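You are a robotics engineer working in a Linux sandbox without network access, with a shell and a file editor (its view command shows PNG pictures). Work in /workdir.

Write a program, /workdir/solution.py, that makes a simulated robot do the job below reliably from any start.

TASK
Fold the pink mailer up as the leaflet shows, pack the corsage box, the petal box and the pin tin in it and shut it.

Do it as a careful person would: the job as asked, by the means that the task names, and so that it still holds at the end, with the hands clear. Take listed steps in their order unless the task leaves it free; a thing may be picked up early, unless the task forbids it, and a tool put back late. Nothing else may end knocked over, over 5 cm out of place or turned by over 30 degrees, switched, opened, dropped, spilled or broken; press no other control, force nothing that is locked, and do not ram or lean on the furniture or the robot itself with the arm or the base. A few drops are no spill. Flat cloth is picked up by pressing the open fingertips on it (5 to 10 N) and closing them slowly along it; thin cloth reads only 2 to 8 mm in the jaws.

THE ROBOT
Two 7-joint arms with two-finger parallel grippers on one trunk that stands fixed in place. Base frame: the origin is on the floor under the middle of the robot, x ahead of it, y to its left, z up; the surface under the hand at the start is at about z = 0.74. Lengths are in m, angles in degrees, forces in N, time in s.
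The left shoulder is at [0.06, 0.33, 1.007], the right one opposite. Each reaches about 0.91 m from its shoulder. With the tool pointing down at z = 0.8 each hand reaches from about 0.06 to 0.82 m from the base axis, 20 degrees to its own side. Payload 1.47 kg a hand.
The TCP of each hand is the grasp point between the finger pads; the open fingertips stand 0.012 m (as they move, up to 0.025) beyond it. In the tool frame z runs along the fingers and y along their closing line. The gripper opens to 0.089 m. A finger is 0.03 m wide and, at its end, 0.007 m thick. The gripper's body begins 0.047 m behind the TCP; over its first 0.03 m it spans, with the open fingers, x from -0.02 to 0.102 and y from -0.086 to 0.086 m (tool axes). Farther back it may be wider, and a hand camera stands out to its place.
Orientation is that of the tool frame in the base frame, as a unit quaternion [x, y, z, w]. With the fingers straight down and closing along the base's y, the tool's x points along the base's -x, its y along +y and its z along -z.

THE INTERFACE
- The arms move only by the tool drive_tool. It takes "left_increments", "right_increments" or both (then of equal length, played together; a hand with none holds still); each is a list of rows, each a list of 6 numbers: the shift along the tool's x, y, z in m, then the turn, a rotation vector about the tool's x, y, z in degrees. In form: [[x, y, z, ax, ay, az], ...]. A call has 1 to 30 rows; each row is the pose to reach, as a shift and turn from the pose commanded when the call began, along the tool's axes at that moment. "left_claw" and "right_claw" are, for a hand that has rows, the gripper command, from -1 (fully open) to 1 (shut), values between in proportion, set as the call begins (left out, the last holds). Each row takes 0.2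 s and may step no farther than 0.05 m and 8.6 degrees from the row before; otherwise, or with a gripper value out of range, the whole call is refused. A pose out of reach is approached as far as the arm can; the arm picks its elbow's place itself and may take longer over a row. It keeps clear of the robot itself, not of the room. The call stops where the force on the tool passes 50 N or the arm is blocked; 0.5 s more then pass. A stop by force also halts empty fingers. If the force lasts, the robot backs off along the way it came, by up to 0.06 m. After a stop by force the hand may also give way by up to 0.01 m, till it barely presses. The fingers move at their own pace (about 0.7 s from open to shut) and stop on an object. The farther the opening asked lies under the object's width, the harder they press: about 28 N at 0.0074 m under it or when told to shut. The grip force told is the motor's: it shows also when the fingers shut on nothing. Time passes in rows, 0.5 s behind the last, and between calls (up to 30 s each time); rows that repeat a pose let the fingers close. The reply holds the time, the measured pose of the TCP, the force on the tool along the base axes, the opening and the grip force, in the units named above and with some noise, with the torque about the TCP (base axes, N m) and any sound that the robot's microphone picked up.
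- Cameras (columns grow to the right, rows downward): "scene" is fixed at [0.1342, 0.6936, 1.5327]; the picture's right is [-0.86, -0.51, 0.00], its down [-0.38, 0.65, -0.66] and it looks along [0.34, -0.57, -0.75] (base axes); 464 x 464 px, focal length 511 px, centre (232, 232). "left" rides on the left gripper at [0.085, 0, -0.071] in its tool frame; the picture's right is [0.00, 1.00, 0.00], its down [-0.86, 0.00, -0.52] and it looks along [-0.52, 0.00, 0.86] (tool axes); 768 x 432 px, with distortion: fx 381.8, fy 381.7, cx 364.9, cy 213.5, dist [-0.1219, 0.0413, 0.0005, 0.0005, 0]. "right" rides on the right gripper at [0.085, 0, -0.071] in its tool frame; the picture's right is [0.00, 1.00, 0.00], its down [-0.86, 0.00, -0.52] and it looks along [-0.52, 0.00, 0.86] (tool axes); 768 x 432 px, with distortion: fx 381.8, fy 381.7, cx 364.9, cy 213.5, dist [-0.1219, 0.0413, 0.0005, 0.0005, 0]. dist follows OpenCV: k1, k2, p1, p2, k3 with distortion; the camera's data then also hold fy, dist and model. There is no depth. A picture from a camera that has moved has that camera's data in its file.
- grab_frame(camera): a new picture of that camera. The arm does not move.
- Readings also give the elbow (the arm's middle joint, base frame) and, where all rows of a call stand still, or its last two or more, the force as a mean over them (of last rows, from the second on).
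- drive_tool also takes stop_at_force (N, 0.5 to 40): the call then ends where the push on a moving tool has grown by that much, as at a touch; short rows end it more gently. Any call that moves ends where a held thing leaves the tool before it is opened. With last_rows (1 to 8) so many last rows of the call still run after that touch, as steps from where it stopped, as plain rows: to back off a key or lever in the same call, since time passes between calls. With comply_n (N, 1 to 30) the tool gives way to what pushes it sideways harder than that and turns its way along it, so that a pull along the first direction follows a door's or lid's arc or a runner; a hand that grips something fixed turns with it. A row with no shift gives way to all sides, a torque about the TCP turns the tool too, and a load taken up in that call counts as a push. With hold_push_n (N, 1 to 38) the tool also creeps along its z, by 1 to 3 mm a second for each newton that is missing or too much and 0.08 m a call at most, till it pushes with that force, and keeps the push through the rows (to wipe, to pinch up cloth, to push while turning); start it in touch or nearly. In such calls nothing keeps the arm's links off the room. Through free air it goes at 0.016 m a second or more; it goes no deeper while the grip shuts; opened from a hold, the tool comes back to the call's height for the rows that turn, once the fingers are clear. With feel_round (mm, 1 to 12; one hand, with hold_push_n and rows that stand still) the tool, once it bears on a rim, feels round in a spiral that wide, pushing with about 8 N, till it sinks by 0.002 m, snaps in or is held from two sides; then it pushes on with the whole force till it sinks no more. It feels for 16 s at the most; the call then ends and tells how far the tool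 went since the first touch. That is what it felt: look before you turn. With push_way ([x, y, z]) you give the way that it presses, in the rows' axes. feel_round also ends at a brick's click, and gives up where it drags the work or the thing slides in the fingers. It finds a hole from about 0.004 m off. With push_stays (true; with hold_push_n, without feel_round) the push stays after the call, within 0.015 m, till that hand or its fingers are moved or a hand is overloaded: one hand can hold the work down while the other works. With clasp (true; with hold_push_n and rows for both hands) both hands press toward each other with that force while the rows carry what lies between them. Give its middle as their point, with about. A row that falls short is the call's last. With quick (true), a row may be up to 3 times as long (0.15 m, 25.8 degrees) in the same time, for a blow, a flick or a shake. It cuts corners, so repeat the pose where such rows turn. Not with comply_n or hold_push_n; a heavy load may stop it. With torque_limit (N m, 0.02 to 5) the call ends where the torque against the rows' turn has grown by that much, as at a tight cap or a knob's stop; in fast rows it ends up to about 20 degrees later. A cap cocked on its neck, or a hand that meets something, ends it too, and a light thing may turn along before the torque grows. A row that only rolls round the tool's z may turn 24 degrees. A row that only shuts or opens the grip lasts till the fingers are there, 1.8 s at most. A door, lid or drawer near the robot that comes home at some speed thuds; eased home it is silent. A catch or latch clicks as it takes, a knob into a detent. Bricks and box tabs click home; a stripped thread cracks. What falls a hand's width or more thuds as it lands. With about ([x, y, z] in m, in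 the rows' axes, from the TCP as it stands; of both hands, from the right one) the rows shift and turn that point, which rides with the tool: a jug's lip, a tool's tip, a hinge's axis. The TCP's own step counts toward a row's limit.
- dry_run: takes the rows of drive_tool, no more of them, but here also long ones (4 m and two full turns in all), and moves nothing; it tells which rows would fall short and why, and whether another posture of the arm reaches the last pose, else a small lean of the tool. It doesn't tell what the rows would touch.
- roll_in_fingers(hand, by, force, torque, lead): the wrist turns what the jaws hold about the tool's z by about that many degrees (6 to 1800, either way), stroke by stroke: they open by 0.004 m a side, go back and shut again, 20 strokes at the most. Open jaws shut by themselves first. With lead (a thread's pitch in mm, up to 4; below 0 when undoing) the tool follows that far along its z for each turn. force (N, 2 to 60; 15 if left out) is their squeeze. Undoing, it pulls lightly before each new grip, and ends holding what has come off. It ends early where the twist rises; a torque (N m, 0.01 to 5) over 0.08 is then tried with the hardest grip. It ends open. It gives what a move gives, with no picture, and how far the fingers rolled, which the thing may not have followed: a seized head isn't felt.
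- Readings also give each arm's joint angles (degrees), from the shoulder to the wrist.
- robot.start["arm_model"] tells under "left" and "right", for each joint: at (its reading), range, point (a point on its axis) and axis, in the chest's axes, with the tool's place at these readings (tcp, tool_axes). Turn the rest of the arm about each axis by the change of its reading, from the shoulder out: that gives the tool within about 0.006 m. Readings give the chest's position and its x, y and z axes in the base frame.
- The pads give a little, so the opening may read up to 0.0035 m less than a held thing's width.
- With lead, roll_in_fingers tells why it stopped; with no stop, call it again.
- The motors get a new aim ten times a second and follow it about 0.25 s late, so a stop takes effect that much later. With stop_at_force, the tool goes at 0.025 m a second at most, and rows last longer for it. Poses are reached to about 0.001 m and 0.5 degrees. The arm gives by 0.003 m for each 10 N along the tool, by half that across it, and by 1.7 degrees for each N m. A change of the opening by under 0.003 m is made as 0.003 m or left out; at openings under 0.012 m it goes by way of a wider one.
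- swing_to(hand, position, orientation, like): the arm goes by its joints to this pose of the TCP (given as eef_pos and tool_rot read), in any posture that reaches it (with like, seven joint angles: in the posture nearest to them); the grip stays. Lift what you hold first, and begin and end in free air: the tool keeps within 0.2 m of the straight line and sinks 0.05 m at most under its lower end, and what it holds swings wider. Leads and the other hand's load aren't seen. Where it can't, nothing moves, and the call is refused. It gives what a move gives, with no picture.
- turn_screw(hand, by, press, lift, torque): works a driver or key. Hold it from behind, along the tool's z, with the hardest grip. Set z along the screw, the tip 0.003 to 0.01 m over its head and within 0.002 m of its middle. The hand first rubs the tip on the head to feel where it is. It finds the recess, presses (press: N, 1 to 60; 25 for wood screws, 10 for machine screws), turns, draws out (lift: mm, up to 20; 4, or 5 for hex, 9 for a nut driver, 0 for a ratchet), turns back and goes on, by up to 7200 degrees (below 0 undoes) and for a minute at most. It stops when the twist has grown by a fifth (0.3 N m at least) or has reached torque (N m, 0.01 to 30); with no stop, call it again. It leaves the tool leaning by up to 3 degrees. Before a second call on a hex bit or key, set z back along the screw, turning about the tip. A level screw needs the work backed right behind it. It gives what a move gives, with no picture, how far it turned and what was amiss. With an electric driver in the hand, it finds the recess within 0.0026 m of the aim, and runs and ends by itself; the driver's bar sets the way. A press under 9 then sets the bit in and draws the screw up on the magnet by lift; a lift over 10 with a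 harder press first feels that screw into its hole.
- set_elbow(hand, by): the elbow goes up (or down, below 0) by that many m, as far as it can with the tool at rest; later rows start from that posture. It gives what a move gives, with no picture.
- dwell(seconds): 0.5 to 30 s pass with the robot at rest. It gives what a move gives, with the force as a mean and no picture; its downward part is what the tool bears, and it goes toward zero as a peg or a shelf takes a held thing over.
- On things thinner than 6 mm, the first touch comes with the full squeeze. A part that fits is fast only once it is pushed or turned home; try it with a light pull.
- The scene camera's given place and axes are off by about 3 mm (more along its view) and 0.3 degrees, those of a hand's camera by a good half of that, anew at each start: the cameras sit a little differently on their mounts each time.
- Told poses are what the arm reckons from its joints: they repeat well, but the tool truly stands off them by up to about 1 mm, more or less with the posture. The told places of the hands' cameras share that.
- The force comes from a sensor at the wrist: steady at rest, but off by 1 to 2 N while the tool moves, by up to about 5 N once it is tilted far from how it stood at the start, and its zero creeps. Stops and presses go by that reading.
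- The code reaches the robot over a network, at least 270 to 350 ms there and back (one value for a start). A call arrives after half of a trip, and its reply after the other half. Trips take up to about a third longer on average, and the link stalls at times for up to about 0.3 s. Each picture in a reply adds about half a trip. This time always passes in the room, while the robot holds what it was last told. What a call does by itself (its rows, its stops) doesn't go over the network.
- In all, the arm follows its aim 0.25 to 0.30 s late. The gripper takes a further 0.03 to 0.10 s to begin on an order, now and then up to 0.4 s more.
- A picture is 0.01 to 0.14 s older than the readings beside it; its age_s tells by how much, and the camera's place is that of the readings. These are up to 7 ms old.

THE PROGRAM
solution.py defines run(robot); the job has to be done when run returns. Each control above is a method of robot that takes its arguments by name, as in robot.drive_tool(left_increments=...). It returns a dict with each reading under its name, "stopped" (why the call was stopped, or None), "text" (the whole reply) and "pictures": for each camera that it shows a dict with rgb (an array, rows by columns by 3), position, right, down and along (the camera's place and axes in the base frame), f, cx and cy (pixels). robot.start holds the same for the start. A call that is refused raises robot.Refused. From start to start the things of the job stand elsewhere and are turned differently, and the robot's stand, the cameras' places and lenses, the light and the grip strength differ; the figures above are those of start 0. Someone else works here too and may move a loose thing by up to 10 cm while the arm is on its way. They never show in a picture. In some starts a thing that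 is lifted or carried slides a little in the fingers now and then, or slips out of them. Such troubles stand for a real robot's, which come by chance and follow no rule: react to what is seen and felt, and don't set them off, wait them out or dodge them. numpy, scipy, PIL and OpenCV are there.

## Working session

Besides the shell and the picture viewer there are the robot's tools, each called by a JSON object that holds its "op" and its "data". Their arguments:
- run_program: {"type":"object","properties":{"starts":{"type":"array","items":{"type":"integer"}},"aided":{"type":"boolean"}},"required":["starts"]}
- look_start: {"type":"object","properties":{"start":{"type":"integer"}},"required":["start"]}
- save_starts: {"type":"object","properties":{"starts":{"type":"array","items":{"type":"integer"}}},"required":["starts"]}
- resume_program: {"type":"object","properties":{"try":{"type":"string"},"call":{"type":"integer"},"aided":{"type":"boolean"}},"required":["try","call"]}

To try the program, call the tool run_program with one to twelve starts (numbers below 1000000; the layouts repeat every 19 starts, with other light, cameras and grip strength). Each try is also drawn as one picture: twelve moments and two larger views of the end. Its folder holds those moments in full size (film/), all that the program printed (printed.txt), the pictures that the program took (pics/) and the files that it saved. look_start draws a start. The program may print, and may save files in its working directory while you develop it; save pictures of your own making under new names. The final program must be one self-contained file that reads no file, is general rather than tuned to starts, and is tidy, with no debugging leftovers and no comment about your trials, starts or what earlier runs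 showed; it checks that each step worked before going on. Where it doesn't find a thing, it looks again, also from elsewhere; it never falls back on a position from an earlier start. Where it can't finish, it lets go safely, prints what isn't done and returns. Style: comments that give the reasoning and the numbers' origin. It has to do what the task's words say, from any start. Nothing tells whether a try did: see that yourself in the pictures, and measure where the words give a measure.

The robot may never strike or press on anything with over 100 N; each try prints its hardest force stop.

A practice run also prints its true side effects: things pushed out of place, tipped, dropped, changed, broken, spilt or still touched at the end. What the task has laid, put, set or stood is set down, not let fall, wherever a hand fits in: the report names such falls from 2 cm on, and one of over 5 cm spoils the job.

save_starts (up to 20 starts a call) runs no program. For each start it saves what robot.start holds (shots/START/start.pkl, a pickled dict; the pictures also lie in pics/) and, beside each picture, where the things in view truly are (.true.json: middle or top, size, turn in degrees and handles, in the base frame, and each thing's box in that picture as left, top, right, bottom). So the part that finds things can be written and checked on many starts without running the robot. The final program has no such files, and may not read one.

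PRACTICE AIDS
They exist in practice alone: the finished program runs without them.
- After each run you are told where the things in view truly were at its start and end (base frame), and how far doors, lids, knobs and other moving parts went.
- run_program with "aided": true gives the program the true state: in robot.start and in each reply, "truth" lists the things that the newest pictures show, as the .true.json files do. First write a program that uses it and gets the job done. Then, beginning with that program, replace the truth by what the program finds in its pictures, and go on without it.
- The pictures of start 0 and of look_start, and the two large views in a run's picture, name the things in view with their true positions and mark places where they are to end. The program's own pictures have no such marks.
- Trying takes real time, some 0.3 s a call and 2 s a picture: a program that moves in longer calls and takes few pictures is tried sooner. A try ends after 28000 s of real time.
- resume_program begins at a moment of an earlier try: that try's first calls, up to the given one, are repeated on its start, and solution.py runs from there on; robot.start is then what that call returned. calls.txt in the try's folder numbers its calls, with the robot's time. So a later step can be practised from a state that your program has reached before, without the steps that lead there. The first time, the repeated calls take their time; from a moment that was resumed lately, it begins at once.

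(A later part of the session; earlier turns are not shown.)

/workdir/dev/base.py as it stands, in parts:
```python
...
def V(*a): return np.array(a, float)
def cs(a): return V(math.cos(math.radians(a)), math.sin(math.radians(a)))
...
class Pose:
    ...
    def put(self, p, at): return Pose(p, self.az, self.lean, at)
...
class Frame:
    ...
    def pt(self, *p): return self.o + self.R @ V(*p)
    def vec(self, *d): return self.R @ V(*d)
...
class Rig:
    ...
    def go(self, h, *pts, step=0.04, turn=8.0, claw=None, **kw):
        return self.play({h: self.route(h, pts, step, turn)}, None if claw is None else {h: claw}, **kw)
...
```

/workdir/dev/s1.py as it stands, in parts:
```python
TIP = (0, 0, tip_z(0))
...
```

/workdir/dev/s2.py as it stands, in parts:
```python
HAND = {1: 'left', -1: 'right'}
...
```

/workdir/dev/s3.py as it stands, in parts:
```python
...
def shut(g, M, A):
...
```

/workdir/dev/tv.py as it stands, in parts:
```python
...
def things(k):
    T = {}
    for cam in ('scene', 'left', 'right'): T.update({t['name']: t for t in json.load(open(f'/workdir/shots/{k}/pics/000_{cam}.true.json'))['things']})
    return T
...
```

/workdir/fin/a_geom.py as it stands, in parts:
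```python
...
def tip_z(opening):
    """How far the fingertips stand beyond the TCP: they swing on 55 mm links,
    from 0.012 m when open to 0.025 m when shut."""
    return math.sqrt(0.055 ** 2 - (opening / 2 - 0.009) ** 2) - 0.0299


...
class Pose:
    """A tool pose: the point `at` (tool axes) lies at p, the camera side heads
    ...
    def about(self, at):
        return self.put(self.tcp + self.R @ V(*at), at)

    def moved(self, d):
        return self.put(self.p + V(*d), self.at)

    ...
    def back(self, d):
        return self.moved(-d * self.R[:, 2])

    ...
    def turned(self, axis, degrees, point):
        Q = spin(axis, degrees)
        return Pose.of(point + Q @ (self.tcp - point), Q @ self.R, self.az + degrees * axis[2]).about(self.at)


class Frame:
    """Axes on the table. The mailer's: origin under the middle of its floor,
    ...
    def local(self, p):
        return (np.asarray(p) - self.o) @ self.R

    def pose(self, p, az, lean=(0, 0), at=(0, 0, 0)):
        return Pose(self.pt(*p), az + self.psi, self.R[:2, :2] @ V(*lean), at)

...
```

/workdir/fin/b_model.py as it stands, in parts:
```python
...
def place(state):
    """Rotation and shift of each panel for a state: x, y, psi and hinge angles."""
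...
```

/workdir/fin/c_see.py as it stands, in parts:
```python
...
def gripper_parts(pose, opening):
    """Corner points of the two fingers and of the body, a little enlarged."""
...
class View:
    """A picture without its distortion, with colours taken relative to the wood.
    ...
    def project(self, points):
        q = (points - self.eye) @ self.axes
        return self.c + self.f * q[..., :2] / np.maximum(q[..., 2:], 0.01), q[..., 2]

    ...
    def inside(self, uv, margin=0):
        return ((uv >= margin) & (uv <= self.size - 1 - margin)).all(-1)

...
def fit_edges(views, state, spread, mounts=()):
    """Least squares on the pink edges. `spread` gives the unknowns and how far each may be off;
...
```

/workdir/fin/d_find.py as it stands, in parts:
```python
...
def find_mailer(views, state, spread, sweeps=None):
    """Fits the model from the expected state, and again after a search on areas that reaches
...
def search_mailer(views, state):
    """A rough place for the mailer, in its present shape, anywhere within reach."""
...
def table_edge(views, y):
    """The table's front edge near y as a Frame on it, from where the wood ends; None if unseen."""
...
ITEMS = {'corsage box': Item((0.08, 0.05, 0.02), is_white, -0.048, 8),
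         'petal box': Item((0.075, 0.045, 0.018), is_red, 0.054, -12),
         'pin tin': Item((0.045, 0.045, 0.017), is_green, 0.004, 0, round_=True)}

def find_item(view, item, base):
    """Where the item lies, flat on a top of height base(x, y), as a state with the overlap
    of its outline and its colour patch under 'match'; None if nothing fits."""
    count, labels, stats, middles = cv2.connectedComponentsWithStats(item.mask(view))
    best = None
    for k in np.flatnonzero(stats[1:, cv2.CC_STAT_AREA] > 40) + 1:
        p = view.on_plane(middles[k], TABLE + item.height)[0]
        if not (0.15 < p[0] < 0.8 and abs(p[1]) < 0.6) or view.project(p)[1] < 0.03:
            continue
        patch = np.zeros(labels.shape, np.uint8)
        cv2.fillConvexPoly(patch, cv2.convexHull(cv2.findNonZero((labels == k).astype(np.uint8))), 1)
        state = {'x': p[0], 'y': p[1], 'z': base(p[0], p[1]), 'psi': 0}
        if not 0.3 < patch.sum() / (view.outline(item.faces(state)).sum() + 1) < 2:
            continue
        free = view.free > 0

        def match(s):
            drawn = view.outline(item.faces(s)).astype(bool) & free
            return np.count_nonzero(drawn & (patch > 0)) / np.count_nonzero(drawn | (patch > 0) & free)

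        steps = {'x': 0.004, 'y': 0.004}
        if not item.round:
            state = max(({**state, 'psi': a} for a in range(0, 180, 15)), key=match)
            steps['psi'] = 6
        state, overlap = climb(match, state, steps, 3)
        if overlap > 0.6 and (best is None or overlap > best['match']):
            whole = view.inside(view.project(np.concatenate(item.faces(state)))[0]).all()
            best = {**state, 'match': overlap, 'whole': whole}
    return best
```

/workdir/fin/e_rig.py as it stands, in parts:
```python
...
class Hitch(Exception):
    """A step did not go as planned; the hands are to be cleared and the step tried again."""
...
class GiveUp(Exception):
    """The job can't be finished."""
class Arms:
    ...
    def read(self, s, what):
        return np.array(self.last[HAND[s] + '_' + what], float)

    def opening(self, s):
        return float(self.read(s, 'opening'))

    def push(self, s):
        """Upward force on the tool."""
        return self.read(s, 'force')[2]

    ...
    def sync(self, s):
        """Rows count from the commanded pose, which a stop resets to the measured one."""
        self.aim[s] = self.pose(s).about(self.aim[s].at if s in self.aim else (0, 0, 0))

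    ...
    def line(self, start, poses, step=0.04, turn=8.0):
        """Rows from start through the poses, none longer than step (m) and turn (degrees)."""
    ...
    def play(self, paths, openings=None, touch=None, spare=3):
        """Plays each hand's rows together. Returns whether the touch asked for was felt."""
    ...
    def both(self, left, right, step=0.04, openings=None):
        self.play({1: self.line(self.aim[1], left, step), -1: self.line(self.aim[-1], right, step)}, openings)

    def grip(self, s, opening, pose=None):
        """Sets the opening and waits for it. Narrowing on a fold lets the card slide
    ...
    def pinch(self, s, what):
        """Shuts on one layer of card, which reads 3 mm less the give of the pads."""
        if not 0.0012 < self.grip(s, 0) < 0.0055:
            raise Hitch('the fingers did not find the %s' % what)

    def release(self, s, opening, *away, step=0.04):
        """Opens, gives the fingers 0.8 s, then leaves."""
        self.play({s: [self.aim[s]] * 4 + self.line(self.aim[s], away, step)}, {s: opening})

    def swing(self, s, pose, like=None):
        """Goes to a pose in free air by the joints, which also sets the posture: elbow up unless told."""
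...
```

```bash
cd /workdir; cat > fin/f_job.py <<'E'


# ---------------------------------------------------------------- looking, holding, trying again

def watch_pose(M, s):
    """Out of the way at the box's side, with all of the box in the hand's camera."""
    return M.pose((-0.02, 0.24 * s, 0.21), -90 * s, (0, 55 * s))


def hold_pose(M, s):
    """Pinching the front wall from above, leaning out so that the other hand has room."""
    return M.pose((-0.0615, 0.056 * s, 0.052), -90 * s, (0, 35 * s))


class Job(Arms):
    """The arms together with what is known of the scene."""

    def __init__(self, robot):
        super().__init__(robot)
        self.mounts = {camera: np.zeros(6) for camera in robot.start['pictures']}
        self.woods = {}
        self.state = {}       # the mailer: x, y, psi and the angles of the hinges worked so far
        self.things = {}      # where each thing to pack was last seen
        self.edge = None      # the table's front edge, at the y where the mailer is worked
        self.holder = None    # the hand that has the front wall

    @property
    def box(self):
        return Frame(self.state['x'], self.state['y'], self.state['psi'])

    def angle(self, name):
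        return self.state.get(name, 0)

    @property
    def lid_angle(self):
        """Against the table: 90 upright, 180 shut."""
        return self.angle('back') + self.angle('lid')

    def view(self, camera, reply=None):
        picture = (reply or self.robot.grab_frame(camera=camera))['pictures'][camera]
        blocks = [part for s in HAND for part in gripper_parts(self.pose(s), self.opening(s))]
        view = View(picture, self.mounts[camera], self.woods.get(camera), blocks)
        self.woods[camera] = view.wood_colour
        return view

    def fit(self, views, expect=None, sweeps=None):
        """Updates the mailer's state if the pictures pin it down to 2 mm; tells whether they did."""
        guess = {**self.state, **(expect or {})}
        spread = {**{k: 4 for k in guess}, **{k: 12 for k in [*(expect or ()), *(sweeps or ())]},
                  'x': 0.02, 'y': 0.02, 'psi': 6}
        state, errors, share, count = find_mailer(views, guess, spread, sweeps)
        if share < 0.55 or count < 50 or max(errors['x'], errors['y']) > 0.002:
            return False
        self.state = state
        return True

    def look(self, expect=None, sweeps=None):
        """Measures the mailer with both hands' cameras. `expect` gives what the last moves should
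        have changed, `sweeps` the range of each hinge that may not have followed."""
        for s in HAND:
            if s != self.holder:
                self.sync(s)
        if not self.fit([self.view(HAND[s]) for s in HAND], expect, sweeps):
            self.state.update(expect or {})
            raise Hitch('the mailer is not seen as expected')
        return self.box

    def relocate(self):
        """Finds the mailer wherever it is and however its folds stand, from more than one place."""
        sweeps = {k: (-60, 110) for k in self.state if k in PANELS}
        for shift in ((0, 0, 0.03), (0.05, 0.03, 0.07), (-0.03, -0.03, 0.05)):
            views = [self.view(camera) for camera in self.mounts]
            self.state = search_mailer(views, self.state)
            M = Frame(self.state['x'], self.state['y'], 0)
            self.both(*([watch_pose(M, s).moved(shift)] for s in HAND))
            if self.fit([self.view(HAND[s]) for s in HAND], sweeps=sweeps):
                return
        raise GiveUp('the mailer can no longer be made out')

    def park(self, s):
        self.go(s, watch_pose(self.box, s))

    def hold(self, s, press=0.003):
        """Takes the front wall with this hand, pressing the box lightly onto the table, and parks the other.
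        The pinch squares the box to the hand, so the frame returned is exact along x."""
        if self.holder != s:
            self.let_go()
            for _ in range(3):
                M = self.box
                self.play({s: self.line(self.aim[s], [hold_pose(M, s).up(0.13)]),
                           -s: self.line(self.aim[-s], [watch_pose(M, -s)])}, {s: 0.04})
                if self.look().gap(M) < 0.025:
                    break
            P = hold_pose(self.box, s)
            self.go(s, P.up(0.045))
            self.go(s, P, step=0.012)
            self.pinch(s, 'front wall')
            self.holder = s
        self.go(s, hold_pose(self.box, s).up(-press))
        return self.box

    def let_go(self):
        if self.holder:
            s, self.holder = self.holder, None
            P = self.aim[s].up(0.003)
            self.go(s, P)
            self.release(s, 0.03, P.up(0.11))

    def drag(self, s, x):
        """Slides the box by its front wall to this x on the working line."""
        self.hold(s, press=0)
        goal = Frame(x, self.edge.o[1], 0)
        if goal.gap(self.box) > 0.006:
            self.go(s, hold_pose(goal, s), step=0.012, turn=3)
            self.state.update(x=x, y=goal.o[1], psi=0)

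    def clear(self):
        """Lets go of everything and raises both hands out of the work."""
        self.holder = None
        for s in HAND:
            self.sync(s)
            self.grip(s, min(0.085, self.opening(s) + 0.012))
        for s in sorted(HAND, key=lambda s: -self.aim[s].tcp[2]):
            out = self.aim[s].back(0.05)
            for poses in ([out, out.up(max(0.02, TABLE + 0.24 - out.tcp[2]))], [self.aim[s].up(0.1)]):
                try:
                    self.go(s, *poses, step=0.015)
                    break
                except Hitch:
                    continue

    def achieve(self, what, done, action, *arguments, tries=4):
        """Repeats an action until `done` says so. After a hitch the hands are cleared and the mailer is found anew."""
        for _ in range(tries):
            if done():
                return
            try:
                action(self, *arguments)
            except Hitch as hitch:
                print('%s: %s; looking again' % (what, hitch))
                self.clear()
                self.relocate()
        if not done():
            raise GiveUp(what + ' did not work')
E
cat > fin/g_flat.py <<'E'


# ---------------------------------------------------------------- the flat blank

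def note_things(job, views):
    for name, item in ITEMS.items():
        found = [f for f in (find_item(v, item) for v in views) if f and f['whole'] and f['match'] > 0.8]
        if found:
            job.things[name] = max(found, key=lambda f: f['match'] + 0.1 * f['near'])


def over_blank(job, shift=(0, 0, 0)):
    """Both cameras above the blank, looking back over its front half at the table's edge."""
    o = job.box.o
    job.both(*([Pose((min(o[0] + 0.07, 0.6), o[1] + 0.12 * s, TABLE + 0.22), 0).moved(shift)] for s in HAND),
             openings={1: 0, -1: 0})


def survey(job):
    """Finds the things, the blank and the table's edge, and picks the line on which to work."""
    views = [job.view(camera, job.robot.start) for camera in job.mounts]
    job.swing(-1, Pose((0.42, -0.24, TABLE + 0.27), 0))
    job.swing(1, Pose((0.45, 0.32, TABLE + 0.27), 0))
    note_things(job, views)
    for x, y in ((0.6, -0.2), (0.45, -0.3), (0.6, -0.05)):
        if len(job.things) == len(ITEMS):
            break
        job.go(-1, Pose((x, y, TABLE + 0.3), 0))
        note_things(job, [job.view('right'), job.view('scene')])
    if len(job.things) < len(ITEMS):
        raise GiveUp('not found: ' + ', '.join(set(ITEMS) - set(job.things)))

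    # The board under the things reaches 0.07 m beyond them, and the blank is 0.24 m to each side.
    y = max(0.2, max(f['y'] for f in job.things.values()) + 0.07 + 0.245)
    for shift in ((0, 0, 0), (-0.04, 0.03, 0.06), (0.03, -0.03, 0.1)):
        job.state = search_mailer([job.view(camera) for camera in job.mounts], {})
        over_blank(job, shift)
        views = [job.view(HAND[s]) for s in HAND]
        job.edge = table_edge(views, y)
        if job.fit(views) and job.edge:
            return
    raise GiveUp("the blank or the table's edge was not found")


def slide_blank(job, goal):
    """Slides and turns the blank with two shut hands pressed on its floor. Card grips the table
    about as well as the fingertips, so it follows them only 60 % of the way."""
    for _ in range(6):
        over_blank(job)
        M = job.look()
        if np.linalg.norm(M.o - goal.o) < 0.008 and abs(M.psi - goal.psi) < 3:
            return M
        shift, turn = goal.pt(0.01, 0, 0) - M.pt(0.01, 0, 0), goal.psi - M.psi
        gain = min(1 / 0.62, 60 / (abs(turn) + 1e-6), 0.15 / np.linalg.norm(shift))
        shift, turn = shift * gain, turn * gain

        def finger(s, part, z):
            return Pose(M.pt(0.01, 0, z) + (part - 0.19) * shift + V(*0.095 * cs(turn * (part - 0.5) + 90 * s), 0),
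                        0, at=TIP)

        # 4.5 mm below the card's face the arm presses with about 10 N.
        n = math.ceil((np.linalg.norm(shift) + math.radians(abs(turn)) * 0.095) / 0.006)
        job.both(*([finger(s, 0, 0.06), finger(s, 0, 0.008)] for s in HAND))
        job.play({s: [finger(s, 0, z) for z in (0.004, 0.002, 0, -0.0015, -0.0015)]
                  + [finger(s, i / n, -0.0015) for i in range(1, n + 1)] for s in HAND})
        job.both(*([job.aim[s].up(0.06)] for s in HAND))
        job.state.update(x=M.o[0] + 0.62 * shift[0], y=M.o[1] + 0.62 * shift[1], psi=M.psi + 0.62 * turn)
    raise Hitch('the blank does not follow the fingers')


def at_edge(job, gap):
    """The blank's frame when its front edge lies this far behind the table's."""
    return Frame(*job.edge.pt(0.125 + gap, 0, 0)[:2], job.edge.psi)


def calibrate(job):
    """The cameras sit up to 3 mm off their told places. Seen from opposite sides and
    two heights, the blank shows by how much."""
    M = slide_blank(job, at_edge(job, 0.008))
    views = [job.view(HAND[s]) for s in HAND]
    for x, y, z, az, lean in ((0.06, 0.21, 0.14, -90, 10), (0.07, 0.14, 0.17, -165, 0)):
        job.both(*([M.pose((x, y * s, z), az * s, (0, lean * s))] for s in HAND))
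        views += [job.view(HAND[s]) for s in HAND]
    mounts = [job.mounts[HAND[s]] for s in HAND]
    before = [m.copy() for m in mounts]
    state, _, share, _ = fit_edges(views, job.state, {'x': 0.01, 'y': 0.01, 'psi': 3}, mounts)
    edge = table_edge(views[:4], job.edge.o[1])
    if share < 0.8 or not edge:
        for m, old in zip(mounts, before):
            m[:] = old
        raise Hitch('the pictures of the blank disagree')
    job.state, job.edge, job.calibrated = state, edge, True


def on_front_wall(angle, height, y):
    """A point on the front wall's outer face, this far from its hinge, at this fold angle."""
    c, s = cs(angle)
    return V(-0.0615 - height * c - CARD / 2 * s, y, CARD / 2 + height * s - CARD / 2 * c)


def lift_front(job):
    """No finger gets under flat card on a table. So the left hand slides the front wall 13 mm over the
    table's edge, onto a waiting finger of the right, which scoops it up, pinches it and bends it upright."""
    M = job.box
    if M.gap(at_edge(job, 0.008)) > 0.014:
        M = slide_blank(job, at_edge(job, 0.008))
    F = Frame(*job.edge.pt(0.125 - 0.013, job.edge.local(M.o)[1], 0)[:2], job.edge.psi)
    w = 0.03

    def pinching(angle):
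        return F.pose((-0.0615, -0.06, 0.0535), 90, (0, -15)).turned(F.vec(0, 1, 0), angle - 90, F.pt(-0.0615, 0, CARD / 2))

    def scooping(angle, tilt, depth):
        return pinching(tilt).put(F.pt(*on_front_wall(angle, 0.063, -0.06)), (0, -w / 2, tip_z(w) - depth))

    def pressing(z):
        return Pose(M.pt(-0.025, -0.03, z), -45, (10, 10), TIP)

    wait = scooping(0, 52, 0.008)
    job.both([pressing(0.16).moved((0, 0.12, 0)), pressing(0.06), pressing(0.008)],
             [wait.moved((0.06, -0.12, 0.12)), wait.up(0.06), wait.up(0.02)], openings={1: 0, -1: w})
    job.go(-1, wait, step=0.004, touch=4)
    job.go(1, pressing(-0.001), pressing(-0.001).moved(F.vec(-F.local(M.o)[0] / 0.6 - 0.008, 0, 0)), step=0.003)
    job.go(-1, *(scooping(*k) for k in ((8, 46, 0.009), (16, 40, 0.012), (28, 40, 0.022), (40, 40, 0.035))),
           step=0.004, turn=3)
    job.play({-1: job.line(job.aim[-1], [pinching(40)], 0.004) + [pinching(40)] * 3}, {-1: 0})
    job.pinch(-1, 'front wall')
    job.state.update(x=F.o[0], front=45)
    job.go(1, job.aim[1].up(0.02), watch_pose(F, 1))
    job.go(-1, *(pinching(a).up(0.008 * min(1, (a - 40) / 50)) for a in [*range(45, 106, 5), 90]))

    # From x = 0.39 on, a hand fits between the front wall and the robot's trunk.
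    x = max(0.39, at_edge(job, 0.003).o[0])
    job.go(-1, job.aim[-1].up(0.008), job.aim[-1].moved((x - F.o[0] - 0.01, 0, 0.008)), step=0.015)
    job.release(-1, 0.04, job.aim[-1].up(0.06))
    job.state.update(x=x + 0.01)
    job.park(-1)
    job.look({'front': 50}, {'front': (0, 90)})


def crease_front(job, deepest):
    """A fold keeps 0.69 of what it is bent beyond 30 degrees, so the wall must go to 160 to stay upright.
    The left hand pins the floor while a shut right finger bends the wall down to the height given."""
    if job.box.o[0] < 0.37:
        slide_blank(job, Frame(0.4, job.edge.o[1], 0))
    M = job.box

    def pinning(z):
        return M.pose((0.04, 0, z), -90, (20, 20), TIP)

    def bending(angle):
        p = on_front_wall(angle, 0.05, -0.02) + V(0, 0, 0.004 * np.clip((angle - 100) / 40, 0, 1))
        return M.pose(p, 90, (-np.clip(170 - angle, 20, 35), -10), (0, 0.006, tip_z(0)))

    first = bending(max(20, job.angle('front') - 20))
    job.both([pinning(0.1), pinning(0.012)],
             [first.moved(M.vec(-0.02, -0.04, 0.1)), first.moved(M.vec(-0.02, 0, 0.06)), first.moved(M.vec(-0.02, 0, 0.01)), first],
             openings={1: 0, -1: 0})
    job.go(1, pinning(-0.001), step=0.003)
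    job.go(-1, *(bending(a) for a in np.arange(max(20, job.angle('front') - 20), 161, 5)))
    for angle in range(166, 192, 3):       # the arm gives, so the measured height decides
        job.go(-1, bending(angle))
        if job.pose(-1).about(job.aim[-1].at).p[2] < TABLE + deepest or job.push(-1) > 32:
            break
    job.go(-1, *(bending(a) for a in range(angle - 10, 69, -10)), bending(70).up(0.06))
    job.both([pinning(0.012), pinning(0.1), watch_pose(M, 1)], [watch_pose(M, -1)])
    # The ears meet the side flaps on the way down and stay bent back.
    job.look({'front': 87, 'L front ear': -36, 'R front ear': -36}, {'front': (40, 110)})
E
python - <<'E'
s=open('/workdir/fin/d_find.py').read()
s=s.replace('''def find_item(view, item, base):
    """Where the item lies, flat on a top of height base(x, y), as a state with the overlap
    of its outline and its colour patch under 'match'; None if nothing fits."""''','''def find_item(view, item):
    """Where the item lies, or None. 'match' is the overlap of its outline with its colour patch,
    'whole' whether all of it is in the picture, and 'near' whether the camera is within 0.5 m."""''')
s=s.replace("'z': base(p[0], p[1]), ","").replace("state['z'] + z)) for z in (0, self.height))","TABLE + CARD + z)) for z in (0, self.height))")
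s=s.replace("'whole': whole}","'whole': whole, 'near': view.project(p)[1] < 0.5}")
open('/workdir/fin/d_find.py','w').write(s)
s=open('/workdir/fin/f_job.py').read()
s=s.replace("        self.woods = {}\n","        self.woods, self.calibrated = {}, False\n")
open('/workdir/fin/f_job.py','w').write(s)
E
```

```text
(no output)
```

```bash
cd /workdir; python - <<'E'
s=open('fin/f_job.py').read()
s=s.replace("def hold(self, s, press=0.003):","def hold(self, s, press=0.003, grasp=hold_pose):")
s=s.replace("P = hold_pose(self.box, s)\n            self.go(s, P.up(0.045))","P = grasp(self.box, s)\n            self.go(s, P.up(0.05))")
s=s.replace("self.go(s, hold_pose(self.box, s).up(-press))","self.go(s, grasp(self.box, s).up(-press))")
s=s.replace("        self.holder = None    # the hand","        self.tabs = {1: 0, -1: 0}   # clicks heard from each side wall's two tabs\n        self.holder = None    # the hand")
open('fin/f_job.py','w').write(s)
E
cat > fin/h_walls.py <<'E'


# ---------------------------------------------------------------- back wall, ears and side walls

def lifting_pose(M, s):
    """A deeper hold on the front wall than hold_pose, to lift the blank by."""
    return M.pose((-0.0615, 0.05 * s, 0.045), -90 * s, (0, 25 * s))


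def fold_back(job, deepest):
    """The left hand works the back wall by the lid's wing. If the blank still lies flat, the right
    hand first lifts it into a ramp so that the wing can be reached. With the lid kept upright, the
    wall is then pressed down to 160 degrees, till the grip is at the height given."""
    M = job.hold(-1, 0, lifting_pose)
    P, axis, front_hinge = job.aim[-1], M.vec(0, 1, 0), M.pt(-0.0615, 0, CARD / 2)
    LIFT = 0.17                                        # leaves room for the gripper under the wing
    ramp = -math.degrees(math.asin(LIFT / 0.3635))     # the flap's end stays on the table

    def lifted(h):
        return P.turned(axis, 12 * h / LIFT, front_hinge).up(h)

    def wing(h, floor, wall, lid, along=0.058):
        """The grip on the wing; floor, wall and lid are angles against the table."""
        hinge = front_hinge + V(0, 0, h) + sum(M.vec(size * cs(a)[0], 0, size * cs(a)[1])
                                               for size, a in ((0.123, floor), (0.063, wall)))
        return Pose(hinge + M.vec(along, 0.092, 0), M.psi, M.vec(0, 72, 0)[:2]).back(0.026).turned(axis, -lid, hinge)

    def move(a, b, n):
        steps = np.linspace(a, b, n + 1)[1:]
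        job.play({1: job.line(job.aim[1], [wing(*k) for k in steps]), -1: [lifted(k[0]) for k in steps]})
        return b

    if job.angle('back') < 45:
        at = (LIFT, ramp, ramp, ramp, 0.058)
        near = wing(*at).back(0.055).up(-0.018)
        job.both([near.moved((0, 0.02, 0.08))], [P.up(0.03), lifted(LIFT)], step=0.03, openings={1: 0.04})
        job.go(1, near)
        job.go(1, wing(*at).up(-0.004), wing(*at), step=0.01)
        job.pinch(1, 'wing')
        at = move(at, (0.07, -3, 0, 2, 0.058), 8)
        at = move(at, (0, 0, 40, 42, 0.058), 10)
        job.state.update({'back': 45, 'L wing': 8})
    else:
        at = (0, 0, job.angle('back'), job.lid_angle, 0.058)
        job.go(1, wing(*at).back(0.07), opening=0.05)
        job.go(1, wing(*at), step=0.015)
        job.pinch(1, 'wing')
    at = move(at, (0, 0, 85, 85, 0.058), 9)
    at = move(at, (0, 0, 150, 85, 0.058), 13)
    job.state.update({'back': 80, 'lid': -25, 'L back ear': -36, 'R back ear': -36})
    for wall in range(156, 200, 4):
        at = move(at, (0, 0, wall, 85, 0.058), 2)
        if job.pose(1).tcp[2] < TABLE + deepest or job.push(1) > 45:
            break

    # The wing has crept some 4 mm in the pads. The lid's fold, bent back meanwhile, is
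    # bent 15 degrees forward, so that the lid stands nearly upright by itself.
    at = move(at, (0, 0, 90, 85, 0.054), 14)
    at = move(at, (0, 0, 82, 97, 0.054), 3)
    move(at, (0, 0, 88, 78, 0.054), 4)
    job.release(1, 0.045, job.aim[1].back(0.07), job.aim[1].back(0.12).up(0.04))
    job.swing(1, watch_pose(M, 1))
    job.let_go()
    job.go(-1, hold_pose(M, -1).up(0.13))
    job.look({'back': 86, 'lid': -8}, {'back': (40, 100), 'lid': (-45, 15)})


# The finger's lean along x and y for each angle of an ear, chosen to keep the
# gripper's body off the lid's wing (back ear, +1) and off the front wall (front ear, -1).
EAR_LEANS = {1: np.array([(-15, 15, 50), (0, 12, 50), (45, -8, 45), (90, -16, 32), (130, -18, 18), (165, -20, 10)]),
             -1: np.array([(-65, -10, 0), (0, -10, 5), (45, -6, 18), (90, 0, 22), (130, 8, 16), (165, 12, 10)])}


def ear_name(s, end):
    return '%s %s ear' % (SIDE[s], 'back' if end > 0 else 'front')


def ear_pose(M, s, end, angle):
    """A shut fingertip on the outer face of an ear, 36 mm from its hinge."""
    table, (c, sn) = EAR_LEANS[end], cs(angle)
    P = M.pose((0, 0, 0), -145 * s, (np.interp(angle, table[:, 0], table[:, 1]), s * np.interp(angle, table[:, 0], table[:, 2])))
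    along, inward = M.vec(-end * sn, s * c, 0), M.vec(-end * c, -s * sn, 0)
    half = 0.015 * abs(inward @ P.R[:, 0]) + 0.006 * abs(inward @ P.R[:, 1]) + CARD / 2
    return P.put(M.pt(end * 0.0615, s * 0.0999, 0.019) + 0.036 * along - half * inward, TIP)


def fold_ears(job, s):
    """Pushes both ears of a side far enough in that they spring back to 83 degrees."""
    M = job.hold(-s)
    for end, goal in ((1, 172), (-1, 164)):
        name = ear_name(s, end)
        if job.angle(name) >= EAR_IN:
            continue
        if job.angle(name) > 40:
            goal += 7         # it has been pushed before, and not far enough
        start = EAR_LEANS[end][0, 0]
        A = ear_pose(M, s, end, start)
        if end > 0:
            job.go(s, *(A.moved(M.vec(0.05, y * s, z)) for y, z in ((0.07, 0.07), (0.04, 0.015), (0.006, 0))), opening=0)
        else:
            job.go(s, A.up(0.085), A.up(0.06), opening=0)
        job.go(s, A, step=0.015)
        job.go(s, *(ear_pose(M, s, end, a) for a in np.linspace(start, goal, 21)), step=0.012)
        job.state[name] = 83
        job.go(s, *(ear_pose(M, s, end, a) for a in np.linspace(goal, goal - 90, 7)), step=0.015)
        job.go(s, job.aim[s].back(0.02), job.aim[s].back(0.02).up(0.07))
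    job.park(s)
    job.look(sweeps={ear_name(s, end): (-45, 115) for end in (1, -1)})


def raise_side(job, s):
    """The holding hand tips the box so that this side's flap leaves the table; a finger goes
    under it and bends it up to 95 degrees, from where it springs back to 42."""
    M = job.hold(-s, 0)
    P, outer = job.aim[-s], SIDE[s] + ' outer'
    # The box rolls on the far flap's end while that lies flat, else on the floor's edge.
    pivot, roll = (0.225, 11) if job.angle(SIDE[-s] + ' outer') < 20 else (0.104, 13.5)

    def tipped(part):
        return P.turned(M.vec(1, 0, 0), s * roll * part, M.pt(0, -s * pivot, 0))

    def under(angle):
        (c, sn), reach = cs(angle), np.interp(angle, (20, 60), (0.118, 0.095))
        return M.pose((-0.02, s * (0.1032 + reach * c + 0.002 * sn), CARD / 2 + reach * sn - 0.002 * c), 0,
                      (-22, s * np.interp(angle, (30, 90), (52, 25))), (0, s * 0.006, tip_z(0)))

    beside = under(20).moved(M.vec(0, 0.045 * s, 0.004))
    job.play({s: job.line(job.aim[s], [beside.up(0.09), beside]), -s: [tipped(k / 8) for k in range(9)]}, {s: 0})
    job.go(s, under(20), step=0.02)
    job.play({s: [under(20 + 2 * k) for k in range(1, 9)], -s: [tipped(k / 8) for k in range(7, -1, -1)] + [P.up(-0.004)]})
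    job.state[outer] = 42
    job.go(s, *(under(a) for a in range(40, 96, 5)), step=0.012)
    job.go(s, *(under(a) for a in range(85, 29, -10)), *(under(35).moved(M.vec(0, 0.05 * s, z)) for z in (0, 0.07)))
    job.park(s)
    job.look(sweeps={outer: (0, 70)})


def square_back(job, s):
    """Under the lid's weight the back wall sags by some degrees, and its ears then stand too high for the
    side walls to roll over. A push on the wing from behind brings it back, and its fold's friction keeps it."""
    M = job.hold(-s)
    lid = job.angle('lid') + 5         # the lid's own fold gives about that much

    def behind(back, y=0.135):
        x = 0.0615 + 0.063 * cs(back)[0] + 0.066 * cs(back + lid)[0] + 0.0135
        return M.pose((x, s * y, 0.13), 0, (5, s * 45), TIP)

    clear = behind(job.angle('back') - 12)
    job.go(s, M.pose((0.06, s * 0.21, 0.16), 0, (5, s * 45), TIP), clear.moved(M.vec(0, s * 0.055, 0)), clear, opening=0)
    job.go(s, behind(88), step=0.012)
    job.go(s, behind(76), behind(76, 0.19), M.pose((0.04, s * 0.22, 0.16), 0, (5, s * 45), TIP), step=0.025)
    job.park(s)
    job.look({'back': 87})


def roll_side(job, s):
    """With the fingers 46 mm apart, the outer one pushes the flap upright and over the ears, and the
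    inner one takes it down inside. Shutting then lays it against the outer wall, and a press on
    the wall's top seats its two tabs, each with a click."""
    M = job.hold(-s)
    w, clicks = 0.046, job.clicks

    def inner(y, z, lean=0, opening=w):
        return M.pose((-0.014, s * y, z), 0, (-28, s * lean), (0, s * opening / 2, tip_z(opening)))

    def rising(angle):
        c, sn = cs(angle)
        return inner(0.1032 + 0.1 * c + 0.009 * sn, CARD / 2 + 0.1 * sn - 0.004 * c, np.interp(angle, (32, 90), (38, 20)))

    def over(angle):
        c, sn = cs(angle)
        return inner(0.1 + 0.04 * c + 0.008 * sn, 0.07 + 0.034 * sn, (180 - angle) / 4.5)

    def on_top(x, z):
        return M.pose((x, s * 0.0998, z), 0, (-28, 0), TIP)

    job.go(s, rising(32).moved(M.vec(0, 0.06 * s, 0.08)), rising(32).moved(M.vec(0, 0.045 * s, 0)), opening=w)
    job.go(s, *(rising(a) for a in (32, 45, 60, 75, 88)), step=0.012)
    job.go(s, *(over(a) for a in range(105, 181, 15)), step=0.006)
    job.state.update({SIDE[s] + ' outer': 78, SIDE[s] + ' top': 44, SIDE[s] + ' inner': 17})
    job.go(s, inner(0.11 - w, 0.06), inner(0.11 - w, 0.05), inner(0.1065 - w, 0.026), step=0.005)
    if job.push(s) > 18:
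        raise Hitch('a finger came down on the wall')
    # The hand rises as it shuts, so that the inner wall's tabs don't catch on the floor.
    for opening, z in ((0.033, 0.026), (0.02, 0.028), (0, 0.031), (0, 0.034), (0, 0.037), (0, 0.04)):
        P = inner(0.1055 - max(opening, 0.0105), z, 0, max(opening, 0.0105))
        if job.grip(s, opening, P) < 0.0115:
            break
    try:
        job.go(s, P.up(-0.016), step=0.0015, touch=12)
    except Slip:
        pass                  # the pads are meant to slide down the wall here
    job.release(s, 0.025, P.up(0.065))
    for x in (0.008, -0.025, 0.022):
        job.go(s, on_top(x, 0.095), on_top(x, 0.095), on_top(x, 0.082), step=0.01, opening=0)
        job.go(s, on_top(x, 0.055), step=0.0015, touch=18)
        job.go(s, on_top(x, 0.1))
        if job.tabs[s] + job.clicks - clicks >= 2:
            break
    job.tabs[s] += job.clicks - clicks
    job.park(s)
    if job.tabs[s]:
        job.look({SIDE[s] + ' ' + part: 90 for part in ('outer', 'top', 'inner', 'front ear', 'back ear')})
    else:
        job.look(sweeps={SIDE[s] + ' ' + part: (0, 110) for part in ('outer', 'top', 'inner')})
E
sed -i "s/^def ear_name(s, end):/EAR_IN = 72    # an ear at this angle is pushed the rest of the way by the side wall\n\n\ndef ear_name(s, end):/" fin/h_walls.py; grep -n -B4 -A2 "^EAR_IN" fin/h_walls.py; python -c "
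import math;c=lambda a:math.cos(math.radians(a));print(.0615+.063*c(87)+.066*c(84.7)+.0135)"
```

```text
70-EAR_LEANS = {1: np.array([(-15, 15, 50), (0, 12, 50), (45, -8, 45), (90, -16, 32), (130, -18, 18), (165, -20, 10)]),
71-             -1: np.array([(-65, -10, 0), (0, -10, 5), (45, -6, 18), (90, 0, 22), (130, 8, 16), (165, 12, 10)])}
72-
73-
74:EAR_IN = 72    # an ear at this angle is pushed the rest of the way by the side wall
75-
76-
0.08439362401477853
```

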